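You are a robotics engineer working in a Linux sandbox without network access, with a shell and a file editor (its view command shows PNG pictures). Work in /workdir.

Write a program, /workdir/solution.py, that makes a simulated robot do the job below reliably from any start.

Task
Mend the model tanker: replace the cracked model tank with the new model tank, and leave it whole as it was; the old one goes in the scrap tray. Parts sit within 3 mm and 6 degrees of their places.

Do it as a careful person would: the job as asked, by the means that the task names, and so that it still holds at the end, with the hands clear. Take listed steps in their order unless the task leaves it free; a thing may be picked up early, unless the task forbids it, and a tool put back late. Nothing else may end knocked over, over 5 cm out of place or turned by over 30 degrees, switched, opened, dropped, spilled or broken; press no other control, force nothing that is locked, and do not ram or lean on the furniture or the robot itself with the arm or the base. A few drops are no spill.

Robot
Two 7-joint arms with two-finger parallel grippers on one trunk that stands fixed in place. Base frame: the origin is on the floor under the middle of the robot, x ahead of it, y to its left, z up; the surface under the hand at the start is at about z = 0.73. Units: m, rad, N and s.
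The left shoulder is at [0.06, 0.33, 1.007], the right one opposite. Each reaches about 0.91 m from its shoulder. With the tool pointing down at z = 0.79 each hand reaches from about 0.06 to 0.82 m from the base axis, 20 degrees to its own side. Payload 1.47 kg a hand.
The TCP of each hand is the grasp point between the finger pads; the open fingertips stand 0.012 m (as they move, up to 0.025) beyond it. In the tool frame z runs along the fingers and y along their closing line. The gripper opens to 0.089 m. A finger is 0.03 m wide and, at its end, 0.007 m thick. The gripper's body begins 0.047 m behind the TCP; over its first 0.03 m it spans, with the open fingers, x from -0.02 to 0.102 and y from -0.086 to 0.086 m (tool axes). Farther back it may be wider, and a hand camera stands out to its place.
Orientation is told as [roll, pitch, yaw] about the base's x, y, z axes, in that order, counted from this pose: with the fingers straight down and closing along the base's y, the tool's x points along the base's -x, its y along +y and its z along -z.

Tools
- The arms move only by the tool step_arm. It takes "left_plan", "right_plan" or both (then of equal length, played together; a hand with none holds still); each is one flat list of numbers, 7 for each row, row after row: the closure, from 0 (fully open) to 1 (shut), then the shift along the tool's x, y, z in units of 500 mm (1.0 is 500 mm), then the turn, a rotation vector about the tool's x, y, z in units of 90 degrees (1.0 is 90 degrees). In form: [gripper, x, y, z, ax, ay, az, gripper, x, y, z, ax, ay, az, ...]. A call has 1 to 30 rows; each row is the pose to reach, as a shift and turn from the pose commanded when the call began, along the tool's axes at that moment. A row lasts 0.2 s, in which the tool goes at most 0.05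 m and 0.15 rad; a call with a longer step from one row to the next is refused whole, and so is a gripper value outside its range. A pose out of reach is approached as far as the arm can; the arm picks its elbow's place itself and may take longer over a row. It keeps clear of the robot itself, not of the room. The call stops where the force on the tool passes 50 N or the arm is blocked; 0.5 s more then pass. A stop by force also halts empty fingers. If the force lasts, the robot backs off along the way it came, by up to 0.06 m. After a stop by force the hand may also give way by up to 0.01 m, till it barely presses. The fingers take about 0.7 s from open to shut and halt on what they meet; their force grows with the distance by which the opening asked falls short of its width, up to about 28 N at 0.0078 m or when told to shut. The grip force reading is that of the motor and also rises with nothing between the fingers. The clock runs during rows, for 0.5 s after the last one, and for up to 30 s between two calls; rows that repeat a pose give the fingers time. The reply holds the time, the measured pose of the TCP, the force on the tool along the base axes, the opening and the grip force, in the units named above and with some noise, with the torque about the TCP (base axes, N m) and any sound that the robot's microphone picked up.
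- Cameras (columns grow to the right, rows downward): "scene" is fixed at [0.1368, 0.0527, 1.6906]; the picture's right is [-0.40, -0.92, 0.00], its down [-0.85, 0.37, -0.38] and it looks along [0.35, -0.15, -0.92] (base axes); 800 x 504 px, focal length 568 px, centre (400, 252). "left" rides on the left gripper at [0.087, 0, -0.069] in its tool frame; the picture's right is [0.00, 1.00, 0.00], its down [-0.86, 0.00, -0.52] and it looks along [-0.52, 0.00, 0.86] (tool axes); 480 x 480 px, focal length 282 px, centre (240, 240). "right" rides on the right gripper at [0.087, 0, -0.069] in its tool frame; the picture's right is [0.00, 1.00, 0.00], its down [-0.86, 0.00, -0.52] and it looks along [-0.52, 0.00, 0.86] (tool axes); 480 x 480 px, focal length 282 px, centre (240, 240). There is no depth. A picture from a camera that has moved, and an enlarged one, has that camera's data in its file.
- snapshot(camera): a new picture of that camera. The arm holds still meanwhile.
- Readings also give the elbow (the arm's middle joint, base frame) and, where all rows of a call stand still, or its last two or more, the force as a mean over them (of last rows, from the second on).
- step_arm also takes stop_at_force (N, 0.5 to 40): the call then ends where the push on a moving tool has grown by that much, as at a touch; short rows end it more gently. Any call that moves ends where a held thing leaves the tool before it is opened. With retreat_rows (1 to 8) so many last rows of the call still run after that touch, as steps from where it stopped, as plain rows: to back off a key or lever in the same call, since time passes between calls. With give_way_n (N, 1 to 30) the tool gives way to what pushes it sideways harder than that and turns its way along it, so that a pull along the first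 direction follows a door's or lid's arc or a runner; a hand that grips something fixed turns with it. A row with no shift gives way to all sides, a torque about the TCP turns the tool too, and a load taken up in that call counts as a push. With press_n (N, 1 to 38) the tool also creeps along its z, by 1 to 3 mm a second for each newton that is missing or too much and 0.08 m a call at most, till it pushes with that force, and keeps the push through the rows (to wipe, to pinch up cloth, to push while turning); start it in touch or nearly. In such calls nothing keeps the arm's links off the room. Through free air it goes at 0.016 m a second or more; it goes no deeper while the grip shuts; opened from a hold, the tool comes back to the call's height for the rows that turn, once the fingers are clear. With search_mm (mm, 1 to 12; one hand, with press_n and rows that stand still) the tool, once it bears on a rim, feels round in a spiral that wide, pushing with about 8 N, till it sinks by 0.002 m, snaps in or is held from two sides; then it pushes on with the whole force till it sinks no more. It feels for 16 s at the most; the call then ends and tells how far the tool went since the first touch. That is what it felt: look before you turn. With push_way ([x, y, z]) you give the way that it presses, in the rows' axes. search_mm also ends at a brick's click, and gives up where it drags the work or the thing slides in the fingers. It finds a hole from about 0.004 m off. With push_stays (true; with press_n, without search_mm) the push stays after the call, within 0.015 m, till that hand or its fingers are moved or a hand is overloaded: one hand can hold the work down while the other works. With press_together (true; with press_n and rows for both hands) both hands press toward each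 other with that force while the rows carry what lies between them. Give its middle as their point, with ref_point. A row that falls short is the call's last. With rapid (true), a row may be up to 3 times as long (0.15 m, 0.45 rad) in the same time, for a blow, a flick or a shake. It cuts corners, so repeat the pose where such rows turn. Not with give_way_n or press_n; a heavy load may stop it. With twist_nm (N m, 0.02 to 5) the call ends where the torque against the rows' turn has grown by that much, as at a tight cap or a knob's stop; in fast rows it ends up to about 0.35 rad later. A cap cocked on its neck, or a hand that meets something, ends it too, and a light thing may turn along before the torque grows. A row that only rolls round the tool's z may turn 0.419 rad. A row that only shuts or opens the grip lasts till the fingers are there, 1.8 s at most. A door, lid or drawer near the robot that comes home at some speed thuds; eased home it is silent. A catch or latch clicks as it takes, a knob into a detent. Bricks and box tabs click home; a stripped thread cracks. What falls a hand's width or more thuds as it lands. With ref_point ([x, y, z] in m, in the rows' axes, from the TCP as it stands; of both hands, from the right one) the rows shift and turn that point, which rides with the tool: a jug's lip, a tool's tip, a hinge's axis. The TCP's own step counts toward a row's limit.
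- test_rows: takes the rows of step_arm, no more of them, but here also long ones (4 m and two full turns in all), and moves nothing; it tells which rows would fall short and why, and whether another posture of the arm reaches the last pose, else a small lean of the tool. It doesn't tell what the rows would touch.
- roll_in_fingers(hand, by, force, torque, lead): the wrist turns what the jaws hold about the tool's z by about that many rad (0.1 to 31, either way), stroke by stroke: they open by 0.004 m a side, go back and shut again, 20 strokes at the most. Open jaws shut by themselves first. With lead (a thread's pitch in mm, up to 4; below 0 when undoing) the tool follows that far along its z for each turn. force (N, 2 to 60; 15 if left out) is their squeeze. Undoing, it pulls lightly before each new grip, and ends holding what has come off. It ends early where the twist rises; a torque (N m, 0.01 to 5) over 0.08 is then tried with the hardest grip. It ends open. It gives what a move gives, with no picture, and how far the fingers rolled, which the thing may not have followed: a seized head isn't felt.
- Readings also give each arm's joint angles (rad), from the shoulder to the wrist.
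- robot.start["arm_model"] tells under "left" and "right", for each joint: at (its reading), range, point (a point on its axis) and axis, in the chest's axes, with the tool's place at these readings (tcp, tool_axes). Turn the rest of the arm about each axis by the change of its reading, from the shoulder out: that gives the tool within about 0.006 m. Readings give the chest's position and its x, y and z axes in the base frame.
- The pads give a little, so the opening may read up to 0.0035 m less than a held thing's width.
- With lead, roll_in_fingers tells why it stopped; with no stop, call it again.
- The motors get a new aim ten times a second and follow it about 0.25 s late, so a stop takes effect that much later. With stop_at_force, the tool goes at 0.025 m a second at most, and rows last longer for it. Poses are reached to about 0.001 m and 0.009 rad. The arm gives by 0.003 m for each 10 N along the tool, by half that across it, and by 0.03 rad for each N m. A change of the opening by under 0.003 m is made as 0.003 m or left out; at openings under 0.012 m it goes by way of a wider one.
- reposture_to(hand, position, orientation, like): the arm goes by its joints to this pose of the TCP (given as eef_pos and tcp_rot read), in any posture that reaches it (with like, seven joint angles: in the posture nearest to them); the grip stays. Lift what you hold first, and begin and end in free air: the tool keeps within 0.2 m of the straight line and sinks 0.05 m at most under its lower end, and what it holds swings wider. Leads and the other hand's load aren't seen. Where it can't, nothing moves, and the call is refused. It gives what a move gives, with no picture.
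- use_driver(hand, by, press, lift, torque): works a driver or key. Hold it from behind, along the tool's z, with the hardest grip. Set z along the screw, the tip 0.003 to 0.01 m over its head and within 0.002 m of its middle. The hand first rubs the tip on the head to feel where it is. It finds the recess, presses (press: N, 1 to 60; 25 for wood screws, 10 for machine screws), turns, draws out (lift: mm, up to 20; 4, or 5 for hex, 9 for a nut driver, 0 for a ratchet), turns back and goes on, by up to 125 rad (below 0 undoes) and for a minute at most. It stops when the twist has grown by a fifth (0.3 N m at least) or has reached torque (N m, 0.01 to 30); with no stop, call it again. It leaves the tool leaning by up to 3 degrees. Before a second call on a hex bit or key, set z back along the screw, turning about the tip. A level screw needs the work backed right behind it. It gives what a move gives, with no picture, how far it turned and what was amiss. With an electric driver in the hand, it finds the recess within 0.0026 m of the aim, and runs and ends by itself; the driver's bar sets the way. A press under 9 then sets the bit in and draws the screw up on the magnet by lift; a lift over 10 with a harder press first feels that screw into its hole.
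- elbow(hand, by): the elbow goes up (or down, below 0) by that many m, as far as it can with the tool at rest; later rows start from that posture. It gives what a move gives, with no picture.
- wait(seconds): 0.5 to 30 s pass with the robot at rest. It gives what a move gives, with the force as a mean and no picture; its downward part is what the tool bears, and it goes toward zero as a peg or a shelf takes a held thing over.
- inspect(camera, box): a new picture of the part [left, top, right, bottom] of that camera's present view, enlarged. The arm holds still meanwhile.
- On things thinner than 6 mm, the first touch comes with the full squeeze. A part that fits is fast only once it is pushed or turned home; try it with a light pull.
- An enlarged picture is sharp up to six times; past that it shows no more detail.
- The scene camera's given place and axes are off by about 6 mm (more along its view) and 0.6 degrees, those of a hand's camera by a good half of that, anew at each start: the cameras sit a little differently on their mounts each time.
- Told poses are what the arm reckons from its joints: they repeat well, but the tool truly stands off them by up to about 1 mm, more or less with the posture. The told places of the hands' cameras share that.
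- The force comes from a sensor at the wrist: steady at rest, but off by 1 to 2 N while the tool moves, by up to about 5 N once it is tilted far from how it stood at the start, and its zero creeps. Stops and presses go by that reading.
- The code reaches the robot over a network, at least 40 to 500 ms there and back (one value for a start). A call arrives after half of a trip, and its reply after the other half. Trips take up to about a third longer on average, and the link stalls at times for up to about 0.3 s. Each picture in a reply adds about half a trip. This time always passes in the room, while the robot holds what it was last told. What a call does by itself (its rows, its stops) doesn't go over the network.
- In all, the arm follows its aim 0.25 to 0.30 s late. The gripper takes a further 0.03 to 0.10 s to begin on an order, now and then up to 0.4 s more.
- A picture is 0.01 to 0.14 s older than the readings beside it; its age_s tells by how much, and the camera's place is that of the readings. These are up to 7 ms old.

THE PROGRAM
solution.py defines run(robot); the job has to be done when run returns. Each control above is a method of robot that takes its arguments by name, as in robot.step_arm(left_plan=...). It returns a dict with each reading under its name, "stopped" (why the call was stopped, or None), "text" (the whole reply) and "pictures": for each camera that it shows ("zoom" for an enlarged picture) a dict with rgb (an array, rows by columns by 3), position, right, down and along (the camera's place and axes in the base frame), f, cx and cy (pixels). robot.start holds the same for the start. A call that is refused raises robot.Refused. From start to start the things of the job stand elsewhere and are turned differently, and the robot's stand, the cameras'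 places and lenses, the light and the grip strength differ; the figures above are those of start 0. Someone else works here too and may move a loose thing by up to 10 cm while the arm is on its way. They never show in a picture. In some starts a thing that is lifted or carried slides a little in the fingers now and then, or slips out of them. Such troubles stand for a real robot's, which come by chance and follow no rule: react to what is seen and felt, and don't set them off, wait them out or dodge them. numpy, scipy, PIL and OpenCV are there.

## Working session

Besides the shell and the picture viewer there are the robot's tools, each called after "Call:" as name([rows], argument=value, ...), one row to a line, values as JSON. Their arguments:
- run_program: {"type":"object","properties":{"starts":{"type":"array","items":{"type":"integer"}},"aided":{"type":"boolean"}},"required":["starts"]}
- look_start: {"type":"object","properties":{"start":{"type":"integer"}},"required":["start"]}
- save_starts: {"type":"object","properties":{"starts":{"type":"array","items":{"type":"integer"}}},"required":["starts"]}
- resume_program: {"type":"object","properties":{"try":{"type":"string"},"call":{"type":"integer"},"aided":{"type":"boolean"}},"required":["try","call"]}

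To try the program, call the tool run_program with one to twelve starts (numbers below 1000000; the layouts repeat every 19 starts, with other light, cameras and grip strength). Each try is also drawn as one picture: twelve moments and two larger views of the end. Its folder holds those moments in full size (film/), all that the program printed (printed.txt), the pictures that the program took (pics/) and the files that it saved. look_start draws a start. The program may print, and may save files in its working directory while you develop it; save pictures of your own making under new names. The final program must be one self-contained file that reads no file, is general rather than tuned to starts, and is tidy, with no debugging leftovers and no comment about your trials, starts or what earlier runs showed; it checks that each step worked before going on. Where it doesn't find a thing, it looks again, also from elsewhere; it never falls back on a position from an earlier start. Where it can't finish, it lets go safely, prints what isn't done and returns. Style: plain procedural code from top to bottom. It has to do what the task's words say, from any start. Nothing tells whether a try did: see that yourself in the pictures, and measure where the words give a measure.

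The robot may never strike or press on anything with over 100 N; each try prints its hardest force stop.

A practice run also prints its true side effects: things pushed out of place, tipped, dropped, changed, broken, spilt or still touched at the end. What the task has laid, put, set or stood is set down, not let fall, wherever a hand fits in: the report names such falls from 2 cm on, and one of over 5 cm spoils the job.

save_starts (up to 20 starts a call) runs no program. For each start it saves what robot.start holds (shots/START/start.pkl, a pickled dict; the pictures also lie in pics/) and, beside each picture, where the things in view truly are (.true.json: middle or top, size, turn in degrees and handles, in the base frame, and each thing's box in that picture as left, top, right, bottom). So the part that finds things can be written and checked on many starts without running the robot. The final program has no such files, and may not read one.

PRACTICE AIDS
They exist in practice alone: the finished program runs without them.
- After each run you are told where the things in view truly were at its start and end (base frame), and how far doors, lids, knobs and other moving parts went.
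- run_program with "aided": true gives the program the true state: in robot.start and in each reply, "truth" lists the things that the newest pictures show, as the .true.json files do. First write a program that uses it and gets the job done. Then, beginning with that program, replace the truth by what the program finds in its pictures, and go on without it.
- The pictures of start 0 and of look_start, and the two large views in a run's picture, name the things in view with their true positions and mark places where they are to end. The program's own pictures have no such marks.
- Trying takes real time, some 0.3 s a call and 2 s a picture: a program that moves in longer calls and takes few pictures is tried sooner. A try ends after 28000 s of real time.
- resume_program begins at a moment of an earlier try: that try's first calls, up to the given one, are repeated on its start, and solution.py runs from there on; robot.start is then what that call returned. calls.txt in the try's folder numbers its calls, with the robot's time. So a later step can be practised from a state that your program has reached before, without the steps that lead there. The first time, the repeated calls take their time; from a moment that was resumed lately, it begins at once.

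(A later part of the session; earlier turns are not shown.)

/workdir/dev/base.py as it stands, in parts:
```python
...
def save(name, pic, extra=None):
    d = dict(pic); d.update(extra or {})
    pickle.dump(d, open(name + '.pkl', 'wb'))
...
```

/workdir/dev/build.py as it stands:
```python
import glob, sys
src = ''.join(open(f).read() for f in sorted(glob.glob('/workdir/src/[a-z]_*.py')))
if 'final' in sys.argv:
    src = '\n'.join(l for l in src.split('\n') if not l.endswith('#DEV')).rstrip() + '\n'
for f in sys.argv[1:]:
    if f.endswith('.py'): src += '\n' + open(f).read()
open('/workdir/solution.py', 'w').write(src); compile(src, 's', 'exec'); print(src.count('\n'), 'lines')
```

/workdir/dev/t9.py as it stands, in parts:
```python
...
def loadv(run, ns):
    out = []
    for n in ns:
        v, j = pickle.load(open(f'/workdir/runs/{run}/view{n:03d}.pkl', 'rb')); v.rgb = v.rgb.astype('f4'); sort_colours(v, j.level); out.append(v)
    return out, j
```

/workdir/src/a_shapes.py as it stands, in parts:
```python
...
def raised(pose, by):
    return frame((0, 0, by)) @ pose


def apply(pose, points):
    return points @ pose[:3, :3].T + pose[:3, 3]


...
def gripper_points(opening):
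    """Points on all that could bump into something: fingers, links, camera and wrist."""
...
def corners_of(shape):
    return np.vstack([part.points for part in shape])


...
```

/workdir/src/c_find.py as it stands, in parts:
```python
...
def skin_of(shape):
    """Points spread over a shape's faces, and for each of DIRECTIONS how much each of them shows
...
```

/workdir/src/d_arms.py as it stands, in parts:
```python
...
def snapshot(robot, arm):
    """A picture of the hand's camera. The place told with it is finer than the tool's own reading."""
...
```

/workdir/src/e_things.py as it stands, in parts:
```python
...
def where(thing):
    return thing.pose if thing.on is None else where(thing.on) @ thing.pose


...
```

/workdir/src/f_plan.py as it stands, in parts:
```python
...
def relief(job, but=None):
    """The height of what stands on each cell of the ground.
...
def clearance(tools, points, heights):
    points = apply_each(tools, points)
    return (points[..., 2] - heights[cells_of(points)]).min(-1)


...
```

```bash
cd /workdir && cp -r src src_bak3 && for s in 34 35 36 38; do dev/sum.sh 029_start$s | cut -c1-260 | head -40; done; cat dev/t13.py; cat dev/t9.py | head -30
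```

```text
== 029_start34

 18.1 ladder False L.0 L.0 st-1.1 pk 
 65.2 rear strap False R.0 <pop> p4.5:-0.2 p9:0.0 R.0 st-0.3 pk 
 102.7 front strap False L.0 p4.5:-5.7 <pop> BR p6:-0.7 p10:-0.8 p14:-0.7 L.0 st-1.1 pk 
 168.4 cracked tank True R.0 R.0 !! the cracked tank slipped out of the fingers 
 235.8 cracked tank True 
 235.8 push cracked tank right [ 594.2 -291.7 778.5 -90. 180. ] [-52. 0. 0.] dragged [-0.8 -0.18 1.8 ] F [0.4, -0.1, 0.2] 
 276.2 push cracked tank right [ 594.3 -291.5 778.2 -90. 180. ] [-52. 0. 0.] dragged [-0.2 -0.01 2.08] F [0.1, -0.1, -0.1] 
 307.4 push cracked tank right [ 594.8 -291.4 778.1 -90. 180. ] [-52. 0. 0.] dragged [-0.88 0.16 1.9 ] F [-0.1, 0.0, 0.9] 
 342.6 push cracked tank right [ 595.2 -291.4 778.5 -0. 180. ] [-52. 0. 0.] dragged [-0.02 -0.55 9.48] F [0.1, -0.1, 1.1] 
 373.0 push cracked tank right [ 595.2 -291.3 778. -0. 180. ] [-52. 0. 0.] dragged [-0.25 0.63 9.99] F [0.2, 0.0, 0.8] !! the cracked tank does not keep its place 
 422.1 cracked tank True 
 422.1 push cracked tank right [ 585.2 -291. 790.6 -90. 180. ] [-42. 0. 0.] dragged [-42.13 0.56 -0.12] F [1.4, 0.7, 1.1] 
 459.3 push cracked tank right [ 563.9 -291.1 790.5 -90. 180. ] [-52. 0. 0.] dragged [-52.56 0.07 0.21] F [1.7, 0.4, 0.6] 
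 505.6 push cracked tank right [ 510.3 -354.8 789.9 120. 180. ] [-21. 36.37 0. ] dragged [-21.71 35.82 0.04] F [0.7, -1.3, 0.1] R.5w49c8 !! the fingers did not close on the cracked tank {scrap s0.04} !! not found: scrap tray {scrap s0.05} !! not found: scrap t
 633.7 cracked tank True R.9w49c8 !! the fingers did not close on the cracked tank {scrap s0.47} 
 677.1 cracked tank True R.5w49c8 !! the fingers did not close on the cracked tank 
 715.3 cracked tank True R.5w49c8 {cracked s0.43} !! the fingers did not close on the cracked tank 
 757.4 cracked tank True R.5w49c8 {cracked s0.31} R.5w49c8 {cracked s0.36} !! the fingers did not close on the cracked tank {cracked s0.47} 
 805.8 cracked tank True R.5w49c8 {cracked s0.39} !! the fingers did not close on the cracked tank 
 848.0 cracked tank True R.5w49c8 !! the fingers did not close on the cracked tank 
 885.0 cracked tank True R.5w49c8 {cracked s0.30} !! the fingers did not close on the cracked tank END GAVE UP
== 029_start35

 17.9 ladder False L.0 L.0 !! the ladder slipped out of the fingers 
 127.3 ladder False L.2 L.1 st-0.4 pk 
 161.3 rear strap False R.0 <pop> p4.5:-0.2 p9:-0.5 R.0 st-0.9 pk 
 194.5 front strap False L.0 <pop> p4.5:-0.3 p9:0.2 L.0 st-0.9 pk 
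 228.1 cracked tank True R.0 R.0 !! the cracked tank slipped out of the fingers 
 293.6 cracked tank True 
 293.6 push cracked tank right [ 599.1 -168.1 786.3 15. 180. ] [-50.23 -13.46 0. ] dragged [-50. -12.96 0.35] F [0.5, 0.2, -0.2] 
 336.7 push cracked tank right [ 559.3 -195.1 786.3 -90. 180. ] [-52. 0. 0.] dragged [-51.55 0.36 0.88] F [0.0, -0.1, -0.2] 
 382.9 push cracked tank right [ 517.9 -192.8 785.8 -90. 180. ] [-52. 0. 0.] dragged [-52.21 -0.26 0.13] F [0.3, -0.4, -0.4] 
 424.2 push cracked tank right [ 364.4 -237. 790.2 60. 151.4] [21. 36.37 0. ] dragged [20.87 36.06 0.22] F [0.2, -1.0, 0.5] 
 466.1 push cracked tank right [ 321.4 -124.9 778.1 60. 151.4] [ 45.03 -26. 0. ] dragged [ 45.38 -25.58 -0.06] F [0.3, -0.3, -0.7] !! the cracked tank does not keep its place 
 527.0 cracked tank True 
 527.0 push cracked tank right [ 487.9 -248.9 788.8 45. 180. ] [-36.77 36.77 0. ] dragged [-37.78 36.34 0.13] F [0.5, -0.9, -0.1] 
 562.7 push cracked tank right [ 330. -144.2 789.7 75. 151.4] [ 50.23 -13.46 0. ] dragged [ 50.12 -13.05 0.45] F [0.2, -0.4, -0.6] 
 606.3 push cracked tank right [ 532.8 -201.9 786. -105. 180. ] [-50.23 13.46 0. ] dragged [-51.05 13.68 0.2 ] F [0.3, -0.8, -0.4] 
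 641.9 push cracked tank right [ 328.8 -151.1 790. 75. 151.4] [ 50.23 -13.46 0. ] dragged [ 50.51 -13.29 -0.63] F [-0.1, -0.4, -0.2] 
 684.5 push cracked tank right [ 530.9 -204.4 786.1 -15. 180. ] [-50.23 13.46 0. ] dragged [-50.37 13.17 0.33] F [0.7, -1.5, 1.3] !! the cracked tank does not keep its place 
 737.9 cracked tank True 
 737.9 push cracked tank right [ 326.1 -151.5 793.1 75. 151.4] [ 50.23 -13.46 0. ] dragged [ 49.65 -13.08 -0.33] F [0.3, -0.3, -0.4] 
 775.6 push cracked tank right [ 527.5 -204.4 786.3 -15. 180. ] [-50.23 13.46 0. ] dragged [-50.49 14.09 0.01] F [0.5, -1.1, -0.2] 
 810.6 push cracked tank right [ 322.7 -150.6 790.1 75. 151.4] [ 50.23 -13.46 0. ] dragged [ 50.58 -13.63 0.09] F [0.3, -0.4, -1.1] 
 853.9 push cracked tank right [ 524.8 -203.9 786.2 -15. 180. ] [-50.23 13.46 0. ] dragged [-50.28 13.92 0.44] F [0.3, 0.1, -0.8] 
 888.7 push cracked tank right [ 320.2 -150.1 790. 75. 151.4] [ 50.23 -13.46 0. ] dragged [ 50.15 -13.75 0.29] F [0.2, 0.0, -0.8] !! the cracked tank does not keep its place 
 950.5 cracked tank True 
 950.5 push cracked tank right [ 522.9 -204. 788.6 -15. 180. ] [-50.23 13.46 0. ] dragged [-49.81 13.47 -0.14] F [0.8, -0.1, -0.4] 
 986.1 push cracked tank right [ 318.9 -150.6 790.1 75. 151.4] [ 50.23 -13.46 0. ] dragged [ 50.58 -13.55 -0.18] F [0.2, -0.2, -1.0] 
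 1029.1 push cracked tank right [ 521.1 -203.7 786. -15. 180. ] [-50.23 13.46 0. ] dragged [-50.64 14. -0.01] F [0.9, -0.5, -0.8] 
 1063.7 push cracked tank right [ 321.6 -129. 778. 60. 151.4] [ 45.03 -26. 0. ] dragged [ 44.57 -26.47 -0.07] F [0.8, -0.2, -0.6] 
 1105.8 push cracked tank right [ 492.9 -246.5 786.3 45. 180. ] [-36.77 36.77 0. ] dragged [-17.52 17.92 1.27] F [0.1, 0.3, 0.6] !! the cracked tank does not keep its place 
 1162.5 cracked tank True 
 1162.5 push cracked tank right [ 520.1 -183.1 776.5 -90. 180. ] [-52. 0. 0.] dragged [-51.91 0.57 0.69] F [0.4, 0.2, -0.2] 
 1197.4 push cracked tank right [ 317.7 -143.7 778.1 60. 151.4] [ 45.03 -26. 0. ] dragged [ 45.5 -25.84 -0.49] F [0.4, 0.0, -0.4] 
 1239.7 push cracked tank right [ 480.6 -250.7 785.9 45. 180. ] [-36.77 36.77 0. ] dragged [-26.18 24.56 1.42] F [-2.0, -0.3, 3.2] 
 1283.5 push cracked tank right [ 513.7 -205.1 786.1 -15. 180. ] [-50.23 13.46 0. ] dragged [-50.96 13.99 -0.37] F [0.8, -0.3, -0.5] 
 1323.8 push cracked tank right [ 314.6 -128.7 778.1 60. 151.4] [ 45.03 -26. 0. ] dragged [ 45.14 -25.7 -0.09] F [0.9, -0.2, -0.8] !! the cracked tank does not keep its place 
 1384.2 cracked tank True 
 1384.2 push cracked tank right [ 485.2 -247.4 789.3 135. 180. ] [-36.77 36.77 0. ] dragged [-38.02 36.44 0.95] F [-0.3, -3.0, 1.0] R.9w49c18 R.9w49c18 st-2.4 pk 
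 1463.3 cracked tank True R.9 R.9 st0.4 OK -0.6 -0.6 -1.1 
== 029_start36

 20.8 ladder False R.0 R.0 st-1.8 pk 
 64.8 rear strap False R.0 <pop> p4.5:0.1 p9:0.0 R.0 st-0.1 pk 
 104.9 front strap False L.2 <pop> p4.5:-0.5 p9:-0.5 L.2 HOLD[-0.4, -0.1, -2.2, 0.0, -0.4, 0.0] st-0.7 pk 
 151.7 cracked tank True R.0 R.0 !! the cracked tank slipped out of the fingers {cracked s0.02} {cracked s0.01} !! not found: cracked tank {cracked s0.02} {cracked s0.03} !! not found: cracked tank {cracked s0.46} 
 450.3 cracked tank True 
 450.3 push cracked tank right [ 584.3 -465.4 773.8 90. 151.4] [52. 0. 0.] dragged [51.73 0.02 -0.37] F [0.8, 0.9, 0.5] {cracked s0.43} 
 512.2 push cracked tank right [ 627.4 -459.5 778.5 90. 151.4] [52. 0. 0.] dragged [51.51 0.59 -0.15] F [0.7, 0.7, 0.5] 
 562.7 push cracked tank right [ 670.2 -456.6 773.2 90. 151.4] [52. 0. 0.] dragged [52.27 1.21 -0.58] F [0.4, 1.0, 0.3] 
 612.7 push cracked tank right [ 849.2 -402.8 768.4 135. 151.4] [-36.77 -36.77 0. ] dragged [-35.87 -36.72 0.43] F [0.5, 1.0, 0.3] {cracked s0.06} !! the cracked tank is not to be seen after the push {cracked s0.07} !! not found: cracked tank {cracked s0.07} !
== 029_start38
{chassis s0.45} 
 18.2 ladder False L.0 L.0 st-0.6 pk 
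 60.6 rear strap False R.0 <pop> p4.5:0.2 p9:0.0 R.0 HOLD[-0.3, -0.0, -7.3, 0.0, 0.8, -0.0] st-0.7 pk 
 97.4 front strap False L.0 <pop> p4.5:-0.6 p9:-0.2 L.0 st0.2 pk 
 133.9 cracked tank True R.0 R.0 st-1.2 OK -0.7 2.2 0.1 
 170.4 new tank True L.0 L.0 !! the new tank slipped out of the fingers 
 261.9 new tank True L.5 L.5 st1.1 pk 
 299.5 new tank True R.0w54c5 R.0w54c5 st-0.6 pk 
 334.7 new tank True R.9 R.9 d-1.0 OK 1.9 -0.8 -1.1 
 373.3 front strap True R.0 R.0 d0.8 <snap> P21.2 OK 0.0 0.0 0.1 
 428.1 rear strap True R.0 R.0 !! the rear strap slipped out of the fingers 
 517.8 rear strap True 
 517.8 push rear strap right [ 502. -181.7 783.3 -0. 180. ] [52. 0. 0.] dragged [52.68 0. -0.11] F [-0.1, 0.0, 0.9] R.8w62c10 {rear s0.47} !! the fingers met something above the rear strap 
 592.7 rear strap True R.7 {rear s0.33} !! the fingers met something above the rear strap 
 625.0 rear strap True R.7 {rear s0.49} !! the fingers met something above the rear strap 
 657.6 rear strap True R.7 {rear s0.49} !! the fingers met something above the rear strap 
 689.3 rear strap True R.7 !! the fingers met something above the rear strap 
 723.0 rear strap True R.0 {rear s0.48} R.0 st-0.3 {rear s0.47} pk 
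 761.0 rear strap True L.5 {rear s0.47} L.5 st1.3 pk 
 800.9 rear strap True L.0 L.0 d1.6 <snap> P29.9 OK -0.1 0.0 1.0 
 862.5 ladder True L.0 L.0 d0.2 OK -0.0 0.2 0.6 {chassis s0.43} END
exec(open('/workdir/dev/t10.py').read())
from multiprocessing import Pool
import os
cv2.setNumThreads(1)
cases = all_cases()
def one(i):
    c = cases[i]; vs, job, part = open_case(c); f = f'/tmp/found{i}.pkl'
    if not os.path.exists(f):
        ok = locate(job, part, vs[6:] + vs[:2], tumbled_guesses(job, part, vs[6:] + vs[:2])); pickle.dump((ok, part.pose), open(f, 'wb'))
    ok, part.pose = pickle.load(open(f, 'rb')); part.found = ok; job.failures = []
    out = '%2d %-6s t%3d err %.0f |' % (i, part.name[:6], c['truth'][4], err(part, part.pose, c['truth'])[0])
    if not ok: return out + ' not found'
    map_board(job, vs[:2])
    for _ in range(4):
        ch = plan(job, part, False)
        if ch is None:
            arm, tool, end = plan_push(job, part); shift = (end - tool)[:3, 3] * .6; out += f' drag {arm.name[0]} {shift.round()} {short(tool)}'; part.pose = frame(shift) @ part.pose; continue
        arm, grasp, goal, carrier = ch
        out += f' {arm.name[0]} w{grasp.width:.0f} c{grasp.cost:.0f} tilt %.0f>%.0f to %.0f;' % (*[np.degrees(np.arccos(min(1, -(p @ grasp.tool)[2, 2]))) for p in (where(part), goal)], short(goal)[4])
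        put_on(part, None, goal)
        if goal[2, 2] > .99: break
    return out
if sys.argv[0].endswith('t13.py'):
  with Pool(2) as p:
    for o in p.imap(one, [int(a) for a in sys.argv[1:]] or range(len(cases))): print(o, flush=True)
exec(open('/workdir/dev/lib.py').read())
DEV.file = sys.stdout
def loadv(run, ns):
    out = []
    for n in ns:
        v, j = pickle.load(open(f'/workdir/runs/{run}/view{n:03d}.pkl', 'rb')); v.rgb = v.rgb.astype('f4'); sort_colours(v, j.level); out.append(v)
    return out, j
```

```bash
cd /workdir && grep -n "" runs/029_start38/log.txt | awk -F: '{ if ($2+0 >= 590 && $2+0 <= 665) print }' | cut -c1-230 | grep -v "judge" | head -80; grep -n "" runs/029_start38/truth.txt | awk -F: '{ if ($2+0 >= 540 && $2+0 <= 730) print }' | sed 's/.*strap/strap/' | cut -c1-200 | head -20
```

```text
597: 592.7       c274 left [ 559.6  211.8 1080.3] off [-0.4 -0.2  0.3] F [-0.7, -0.1, 1.1] open 88.8 elb 0.3259 q3 -0.25  
598: 592.7 view 67 c275
599: 592.7 view 68 c276
600: 592.7 board 0.70 [504. -18.] -1.0
606: 592.7 locate chassis 0.51 [420.5  -2.2 738.9 -86.7   0.1] ERR [-0.5 -3.2  0.3] yaw 0.3 tilt 0
608: 592.7 locate scrap tray 0.68 [ 485.3 -278.   739.7   88.9    0. ] ERR [-0.7  1.   0.7] yaw -0.1 tilt 0
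610: 592.7 locate cracked tank 0.87 [ 483.2 -277.6  743.5   88.4    0.1] ERR [0.2 0.3 1.2] yaw -0.6 tilt 0
620: 592.7 locate rear strap 0.53 [ 607.8 -164.3  745.7 -113.7   90. ] ERR [-0.7 -0.1 -0.3] yaw 64.3 tilt 90
624: 592.7 locate ladder 0.66 [560.3  -1.7 739.1 -86.6   0. ] ERR [0.4 0.3 0. ] yaw 0.4 tilt 0
625: 592.7 board 0.70 [504. -18.] -1.0
626: 592.7 ==== rear strap True
627: 592.7 plan rear strap 30.7 right tilt 0.79 0.79 w 62 c 0 cam -1.0 to [536.  190.  738.8   3.3   0. ] None stretch [313, 511]
628: 600.2       c277 left [ 329.9  400.3 1056.7] off [-0.1  0.3 -0.3] F [-0.4, -0.2, -0.3] open 88.8 elb 0.291 q3 0.01  
629: 602.8       c278 right [ 568.8 -190.4  825.9] off [-0.6  0.2 -0.5] F [0.0, -0.6, 0.4] open 80.0 elb -0.289 q3 -0.11  
630: 602.8 view 69 c279
632: 602.8 locate rear strap 0.33 [ 604.8 -167.7  746.1 -143.3   90. ] ERR [-3.7 -3.6  0.1] yaw 34.7 tilt 90
633: 604.0       c280 right [ 566.4 -193.9  811.8] off [-0.   0.2  0. ] F [-0.2, -0.3, 0.4] open 80.0 elb -0.2861 q3 -0.12  
634: 606.8       c281 right [ 566.3 -193.8  772.5] off [-0.1  0.3  5.7] F [-0.2, -0.2, 0.3] open 80.0 elb -0.2752 q3 -0.16  stopped in row 10 (right hand): touch
635: 606.8 TROUBLE the fingers met something above the rear strap
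636: 609.8       c282 right [ 566.1 -194.3  832.9] off [-0.2 -0.4  0.4] F [0.0, -0.3, 0.0] open 80.0 elb -0.2909 q3 -0.12  
637: 611.1       c283 right [ 564.6 -194.5  938.6] off [-1.7 -0.6 -0.2] F [-0.4, -0.3, 0.2] open 80.0 elb -0.3191 q3 -0.07  
638: 614.7       c284 right [ 500.  -310.1 1059.9] off [ 0.  -0.1 -0.1] F [0.3, 0.3, 0.6] open 80.0 elb -0.3321 q3 -0.06  
639: 619.9       c285 right [ 530.4 -248.2 1040.5] off [ 0.4 -0.2  0.5] F [0.0, 0.0, 0.9] open 80.0 elb -0.3349 q3 -0.39  
640: 621.0       c286 right [ 529.9 -247.8 1040.7] off [-0.1  0.2  0.7] F [0.1, 0.1, 0.5] open 88.8 elb -0.335 q3 -0.38  
641: 625.0       c287 left [ 530.9  212.4 1041.1] off [0.9 0.4 1.1] F [-0.6, -0.2, 1.5] open 88.8 elb 0.331 q3 -0.27  
642: 625.0 view 70 c288
643: 625.0 view 71 c289
644: 625.0 board 0.71 [504. -22.] -1.0
652: 625.0 locate chassis 0.52 [420.3  -2.  738.6 -86.8   0.1] ERR [-0.7 -3.  -0. ] yaw 0.2 tilt 0
654: 625.0 locate scrap tray 0.85 [ 485.2 -278.1  739.9   88.9    0. ] ERR [-0.8  0.9  0.9] yaw -0.1 tilt 0
656: 625.0 locate cracked tank 0.75 [ 483.2 -277.8  743.5   88.3    0.1] ERR [0.2 1.2 1.2] yaw -0.7 tilt 0
666: 625.0 locate rear strap 0.59 [ 607.9 -164.8  746.5 -169.3   90. ] ERR [-0.6 -0.6  0.5] yaw 8.7 tilt 90
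670: 625.0 locate ladder 0.74 [560.1  -1.3 738.7 -86.8   0. ] ERR [ 0.1  0.7 -0.4] yaw 0.2 tilt 0
671: 625.0 board 0.71 [504. -22.] -1.0
672: 625.0 ==== rear strap True
673: 625.0 plan rear strap 38.8 right tilt 0.79 0.79 w 62 c 0 cam -1.0 to [536.  190.  738.7   3.2   0. ] None stretch [313, 512]
674: 632.9       c290 left [ 329.7  400.7 1057. ] off [-0.3  0.7  0. ] F [-0.5, -0.3, -0.4] open 88.8 elb 0.293 q3 -0.00  
675: 635.6       c291 right [ 569.8 -190.8  827.2] off [0.3 0.3 0.1] F [-0.1, -0.1, 0.2] open 80.0 elb -0.2829 q3 -0.19  
676: 635.6 view 72 c292
678: 635.6 locate rear strap 0.49 [ 608.8 -164.7  746.   -99.3   90. ] ERR [ 0.3 -0.5 -0. ] yaw 78.7 tilt 90
679: 636.7       c293 right [ 570.6 -191.4  811.9] off [ 0.2 -0.4  0.3] F [-0.2, -0.2, 0.2] open 80.0 elb -0.278 q3 -0.21  
680: 639.3       c294 right [ 570.  -190.8  772.8] off [-0.4  0.3  6.2] F [0.0, -0.2, 0.2] open 80.0 elb -0.265 q3 -0.24  stopped in row 9 (right hand): touch
681: 639.3 TROUBLE the fingers met something above the rear strap
682: 642.3       c295 right [ 570.1 -190.7  832.8] off [0.1 0.2 0. ] F [-0.3, -0.1, 0.0] open 80.0 elb -0.2839 q3 -0.20  
683: 643.6       c296 right [ 568.7 -190.9  937.9] off [-1.3 -0.  -0.8] F [0.0, -0.3, -0.2] open 80.0 elb -0.3181 q3 -0.15  
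684: 647.2       c297 right [ 499.9 -310.1 1060.5] off [-0.1 -0.1  0.5] F [0.2, 0.3, 0.2] open 80.0 elb -0.3292 q3 -0.00  
685: 652.4       c298 right [ 600.5 -252.1 1010.1] off [ 0.5 -0.1  0.1] F [0.1, 0.2, 0.1] open 80.0 elb -0.3289 q3 -0.18  
686: 653.4       c299 right [ 600.1 -251.6 1010. ] off [0.1 0.4 0. ] F [0.1, 0.3, 0.3] open 88.8 elb -0.3289 q3 -0.18  
687: 657.6       c300 left [ 600.3  207.5 1009.7] off [ 0.3 -0.5 -0.3] F [-0.7, -0.4, 1.2] open 88.8 elb 0.319 q3 -0.17  
688: 657.6 view 73 c301
689: 657.6 view 74 c302
690: 657.6 board 0.67 [504. -18.] -1.0
698: 657.6 locate chassis 0.51 [420.2  -2.  738.9 -86.4   0.1] ERR [-0.9 -3.   0.3] yaw 0.6 tilt 0
700: 657.6 locate scrap tray 0.79 [ 485.6 -277.9  739.9   88.9    0. ] ERR [-0.4  1.1  0.9] yaw -0.1 tilt 0
702: 657.6 locate cracked tank 0.73 [ 483.  -278.   743.5   88.3    0.1] ERR [0.  1.  1.2] yaw -0.7 tilt 0
704: 657.6 locate rear strap 0.67 [ 607.7 -164.5  745.9 -147.2   90. ] ERR [-0.8 -0.2 -0.1] yaw 30.8 tilt 90
708: 657.6 locate ladder 0.73 [559.7  -1.6 739.1 -86.9   0. ] ERR [-0.3  0.4  0. ] yaw 0.1 tilt 0
709: 657.6 board 0.67 [504. -18.] -1.0
710: 657.6 ==== rear strap True
711: 657.6 plan rear strap 46.8 right tilt 0.79 0.79 w 62 c 0 cam -1.0 to [536.  190.  738.8   3.6   0. ] None stretch [312, 510]
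712: 664.4       c303 left [ 329.8  400.6 1056.5] off [-0.2  0.6 -0.5] F [-0.2, -0.2, -0.2] open 88.8 elb 0.293 q3 0.00  
strap [[419, 37, 814, -87, 0], [584, -181, 746, 2, 90]] anker chassis [[420, 19, 790, -87, 0]] ew model tank [[421, 2, 810, -87, 0]] scrap tray [[486, -279, 751, -91, 0]] tanker ladder [[560, -2, 744,
strap [[419, 37, 814, -87, 0], [584, -181, 746, 2, 90]] anker chassis [[420, 19, 790, -87, 0]] ew model tank [[421, 2, 810, -87, 0]] scrap tray [[486, -279, 751, -91, 0]] tanker ladder [[560, -2, 744,
strap [[419, 37, 814, -87, 0], [584, -181, 746, 2, 90]] anker chassis [[420, 19, 790, -87, 0]] ew model tank [[421, 2, 810, -87, 0]] scrap tray [[486, -279, 751, -91, 0]] tanker ladder [[560, -2, 744,
strap [[419, 37, 814, -87, 0], [584, -181, 746, 2, 90]] anker chassis [[420, 19, 790, -87, 0]] ew model tank [[421, 2, 810, -87, 0]] scrap tray [[486, -279, 751, -91, 0]] tanker ladder [[560, -2, 744,
strap [[419, 37, 814, -87, 0], [584, -181, 746, 2, 90]] anker chassis [[420, 19, 790, -87, 0]] ew model tank [[421, 2, 810, -87, 0]] scrap tray [[486, -279, 751, -91, 0]] tanker ladder [[560, -2, 744,
strap [[419, 37, 814, -87, 0], [584, -181, 746, 177, 90]] anker chassis [[420, 19, 790, -87, 0]] ew model tank [[421, 2, 810, -87, 0]] scrap tray [[486, -279, 751, -91, 0]] tanker ladder [[560, -2, 74
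strap [[419, 37, 814, -87, 0], [584, -181, 746, 2, 90]] anker chassis [[420, 19, 790, -87, 0]] ew model tank [[421, 2, 810, -87, 0]] scrap tray [[486, -279, 751, -91, 0]] tanker ladder [[560, -2, 744,
strap [[419, 37, 814, -87, 0], [584, -181, 746, 2, 90]] anker chassis [[420, 19, 790, -87, 0]] ew model tank [[421, 2, 810, -87, 0]] scrap tray [[486, -279, 751, -91, 0]] tanker ladder [[560, -2, 744,
strap [[419, 37, 814, -87, 0], [584, -181, 746, 2, 90]] anker chassis [[420, 19, 790, -87, 0]] ew model tank [[421, 2, 810, -87, 0]] scrap tray [[486, -279, 751, -91, 0]] tanker ladder [[560, -2, 744,
strap [[419, 37, 814, -87, 0], [584, -181, 746, 4, 90]] anker chassis [[420, 19, 790, -87, 0]] ew model tank [[421, 2, 810, -87, 0]] scrap tray [[486, -279, 751, -91, 0]] tanker ladder [[560, -2, 744,
strap [[419, 37, 814, -87, 0], [584, -181, 746, 2, 90]] anker chassis [[420, 19, 790, -87, 0]] ew model tank [[421, 2, 810, -87, 0]] scrap tray [[486, -279, 751, -91, 0]] tanker ladder [[560, -2, 744,
strap [[419, 37, 814, -87, 0], [584, -181, 746, 2, 90]] anker chassis [[420, 19, 790, -87, 0]] ew model tank [[421, 2, 810, -87, 0]] scrap tray [[486, -279, 751, -91, 0]] tanker ladder [[560, -2, 744,
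strap [[419, 37, 814, -87, 0], [584, -181, 746, 2, 90]] anker chassis [[420, 19, 790, -87, 0]] ew model tank [[421, 2, 810, -87, 0]] scrap tray [[486, -279, 751, -91, 0]] tanker ladder [[560, -2, 744,
strap [[419, 37, 814, -87, 0], [584, -181, 746, 4, 90]] anker chassis [[420, 19, 790, -87, 0]] ew model tank [[421, 2, 810, -87, 0]] scrap tray [[486, -279, 751, -91, 0]] tanker ladder [[560, -2, 744,
strap [[419, 37, 814, -87, 0], [584, -181, 746, 2, 90]] anker chassis [[420, 19, 790, -87, 0]] ew model tank [[421, 2, 810, -87, 0]] scrap tray [[486, -279, 751, -91, 0]] tanker ladder [[560, -2, 744,
strap [[419, 37, 814, -87, 0], [584, -181, 746, 2, 90]] anker chassis [[420, 19, 790, -87, 0]] ew model tank [[421, 2, 810, -87, 0]] scrap tray [[486, -279, 751, -91, 0]] tanker ladder [[560, -2, 744,
strap [[419, 37, 814, -87, 0], [584, -181, 746, 2, 90]] anker chassis [[420, 19, 790, -87, 0]] ew model tank [[421, 2, 810, -87, 0]] scrap tray [[486, -279, 751, -91, 0]] tanker ladder [[560, -2, 744,
```

```bash
cd /workdir && ls runs/029_start38 | head -20; ls runs/029_start38/film; ls runs/029_start38/pics | head -5; ls runs/029_start38/pics | grep scene | head; cat dev/show.py; grep -n "^281\|^ *281" runs/029_start38/calls.txt | cut -c1-200
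```

```text
calls.txt
film
film.png
log.txt
map1.png
map2.png
map3.png
map4.png
map5.png
map6.png
map7.png
map8.png
map9.png
pics
printed.txt
solution.py
truth.txt
view000.pkl
view001.pkl
view002.pkl
00_0s.png
01_39s.png
02_63s.png
03_102s.png
04_147s.png
05_209s.png
06_278s.png
07_393s.png
08_544s.png
09_713s.png
10_792s.png
11_925s.png
000_left.json
000_left.png
000_right.json
000_right.png
000_scene.json
000_scene.json
000_scene.png
exec(open('/workdir/dev/lib.py').read())
run = sys.argv[1]; ims = []
for n in sys.argv[2:]:
    v, j = pickle.load(open(f'/workdir/runs/{run}/view{int(n):03d}.pkl', 'rb'))
    eye = inv(camera_of(v)) if v.arm.mount is not None else None
    items = [(s, eye @ p) for s, p in bodies(j) + v.own[1:]] if eye is not None else []
    im = overlay(v, items, [(s, eye @ p) for s, p in v.own[:1]]) if items else v.rgb.copy()
    cv2.putText(im, n, (5, 470), 0, .7, (255, 0, 255), 2); ims.append(im)
sheet(ims, min(4, len(ims)))
281:281 606.8 s step_arm
```

```bash
cd /workdir && cat > solution.py <<'E'
import numpy as np
from PIL import Image
def run(robot):
    p = robot.snapshot(camera='scene')['pictures']['scene']
    Image.fromarray(p['rgb']).save('a.png')
    r = robot.start
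    x = np.array(r['right_eef_pos']) - p['position']
    u = x @ p['right'] / (x @ p['along']) * p['f'] + p['cx']; v = x @ p['down'] / (x @ p['along']) * p['f'] + p['cy']
    z = robot.inspect(camera='scene', box=[int(u - 90), int(v - 60), int(u + 150), int(v + 140)])['pictures']['zoom']
    Image.fromarray(z['rgb']).save('b.png')
    z = robot.snapshot(camera='left')['pictures']['left']
    Image.fromarray(z['rgb']).save('c.png')
E
```

```text
(no output)
```

Call:
resume_program(try="029_start38", call=281, aided=true)

```text
start 38: the program ran to its end; ended at 608 s after 3 calls; force stops 0; side effects: none; picture: runs/030_start38/film.png
truly, at the start (base frame, m): model tanker chassis middle [0.42, 0.02, 0.79], turned -87.0 degrees; new model tank middle [0.499, 0.227, 0.765], turned -35.0 degrees; tanker ladder middle [0.421, 0.002, 0.842], turned -87.0 degrees; model tank strap middle [0.419, 0.038, 0.814], turned -87.0 degrees; model tank strap middle [0.423, -0.034, 0.814], turned -87.0 degrees; cracked model tank middle [0.421, 0.002, 0.81], turned -87.0 degrees; scrap tin top [0.486, -0.278, 0.743], turned -91.0 degrees; scrap tray middle [0.486, -0.278, 0.751], turned -91.0 degrees; tanker project board middle [0.501, -0.019, 0.739], turned -91.0 degrees
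truly, at the end (base frame, m): model tanker chassis middle [0.42, 0.019, 0.79], turned -87.0 degrees; new model tank middle [0.421, 0.002, 0.81], turned -87.0 degrees; tanker ladder middle [0.56, -0.002, 0.744], turned -87.0 degrees; model tank strap middle [0.419, 0.037, 0.814], turned -87.0 degrees; model tank strap middle [0.584, -0.181, 0.746], turned 3.0 degrees; cracked model tank middle [0.483, -0.279, 0.769], turned 89.0 degrees; scrap tray middle [0.486, -0.279, 0.751], turned -91.0 degrees; tanker project board middle [0.501, -0.019, 0.739], turned -91.0 degrees; tanker leaflet middle [0.85, -0.056, 0.863], turned -91.0 degrees
```

```bash
cd /workdir && python -c "
from PIL import Image
a=Image.open('runs/030_start38/b.png'); c=Image.open('runs/030_start38/c.png'); print(a.size)
w=Image.new('RGB',(a.width+c.width,max(a.height,c.height))); w.paste(a,(0,0)); w.paste(c,(a.width,0)); w.save('v/a.png')"
```

```text
(800, 504)
```

View /workdir/v/a.png

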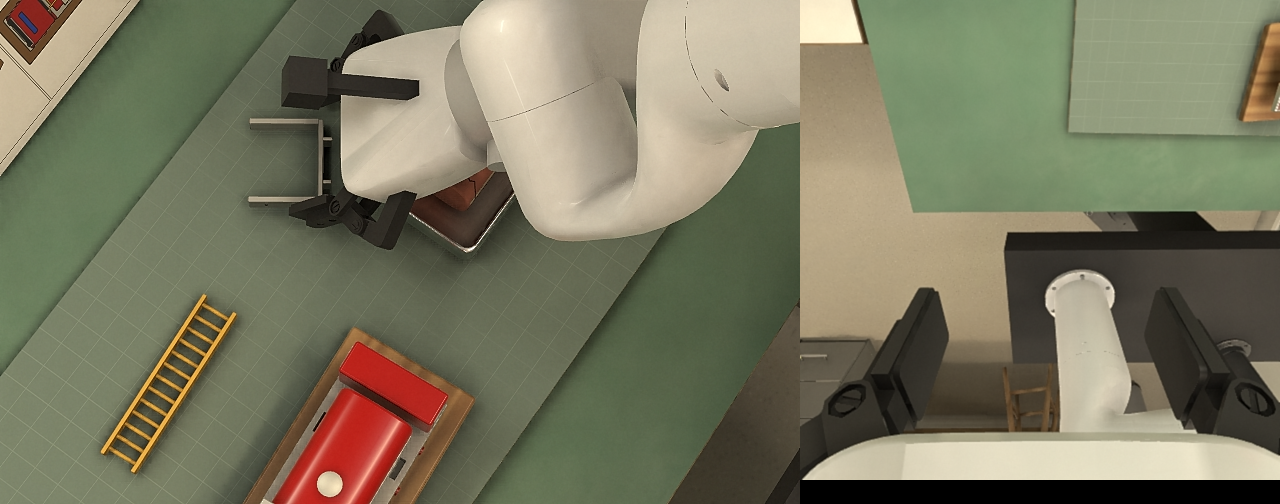

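```bash
cd /workdir && python dev/build.py && cat > /tmp/q.py <<'E'
exec(open('/workdir/dev/t9.py').read())
vs, job = loadv('029_start38', [72])
arm = job.arms[1]; part = job.straps[1]
tool = where(part) @ arm.grasp.tool
tool = raised(tool, 6)
for th in (job.tanks[0], job.tray, part):
    p = apply(inv(tool) @ where(th), np.vstack([skin_of(th.shape)[0], corners_of(th.shape)]))
    print(th.name)
    for z0 in range(-200, 40, 20):
        s = p[(p[:, 2] > z0) & (p[:, 2] <= z0 + 20) & (abs(p[:, 1]) < 90)]
        if len(s): print('  z', z0, 'max x', s[s[:, 0].argmax()].round(1))
print(clearance(raised(tool, -6), gripper_points(80), relief(job, part)))
print(tool.round(2))
E
python /tmp/q.py
```

```text
1663 lines
cracked tank
  z -140 max x [ -94.    64.6 -120.1]
  z -120 max x [ -67.5   18.2 -100. ]
  z -100 max x [-54.5 -32.5 -80.3]
  z -80 max x [-37.4 -11.5 -61.2]
  z -60 max x [-37.2 -10.5 -59.4]
  z -40 max x [-51.3  -9.7 -39.5]
scrap tray
  z -140 max x [-137.2   31.8 -121. ]
  z -120 max x [-118.2   -8.6 -102.2]
  z -100 max x [-100.9  -40.3  -84.6]
  z -80 max x [-74.8 -60.7 -60.5]
  z -60 max x [-55.8  37.8 -41.6]
  z -40 max x [-36.   -4.4 -20.8]
  z -20 max x [-29.8 -12.1 -15.9]
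rear strap
  z 0 max x [ -9.2 -30.2  19.1]
  z 20 max x [ 11.4 -29.6  39.9]
4.328702306150376
[[   0.58    0.57    0.58  569.49]
 [   0.4    -0.82    0.4  -191.15]
 [   0.71   -0.     -0.71  773.13]
 [   0.      0.      0.      1.  ]]
```

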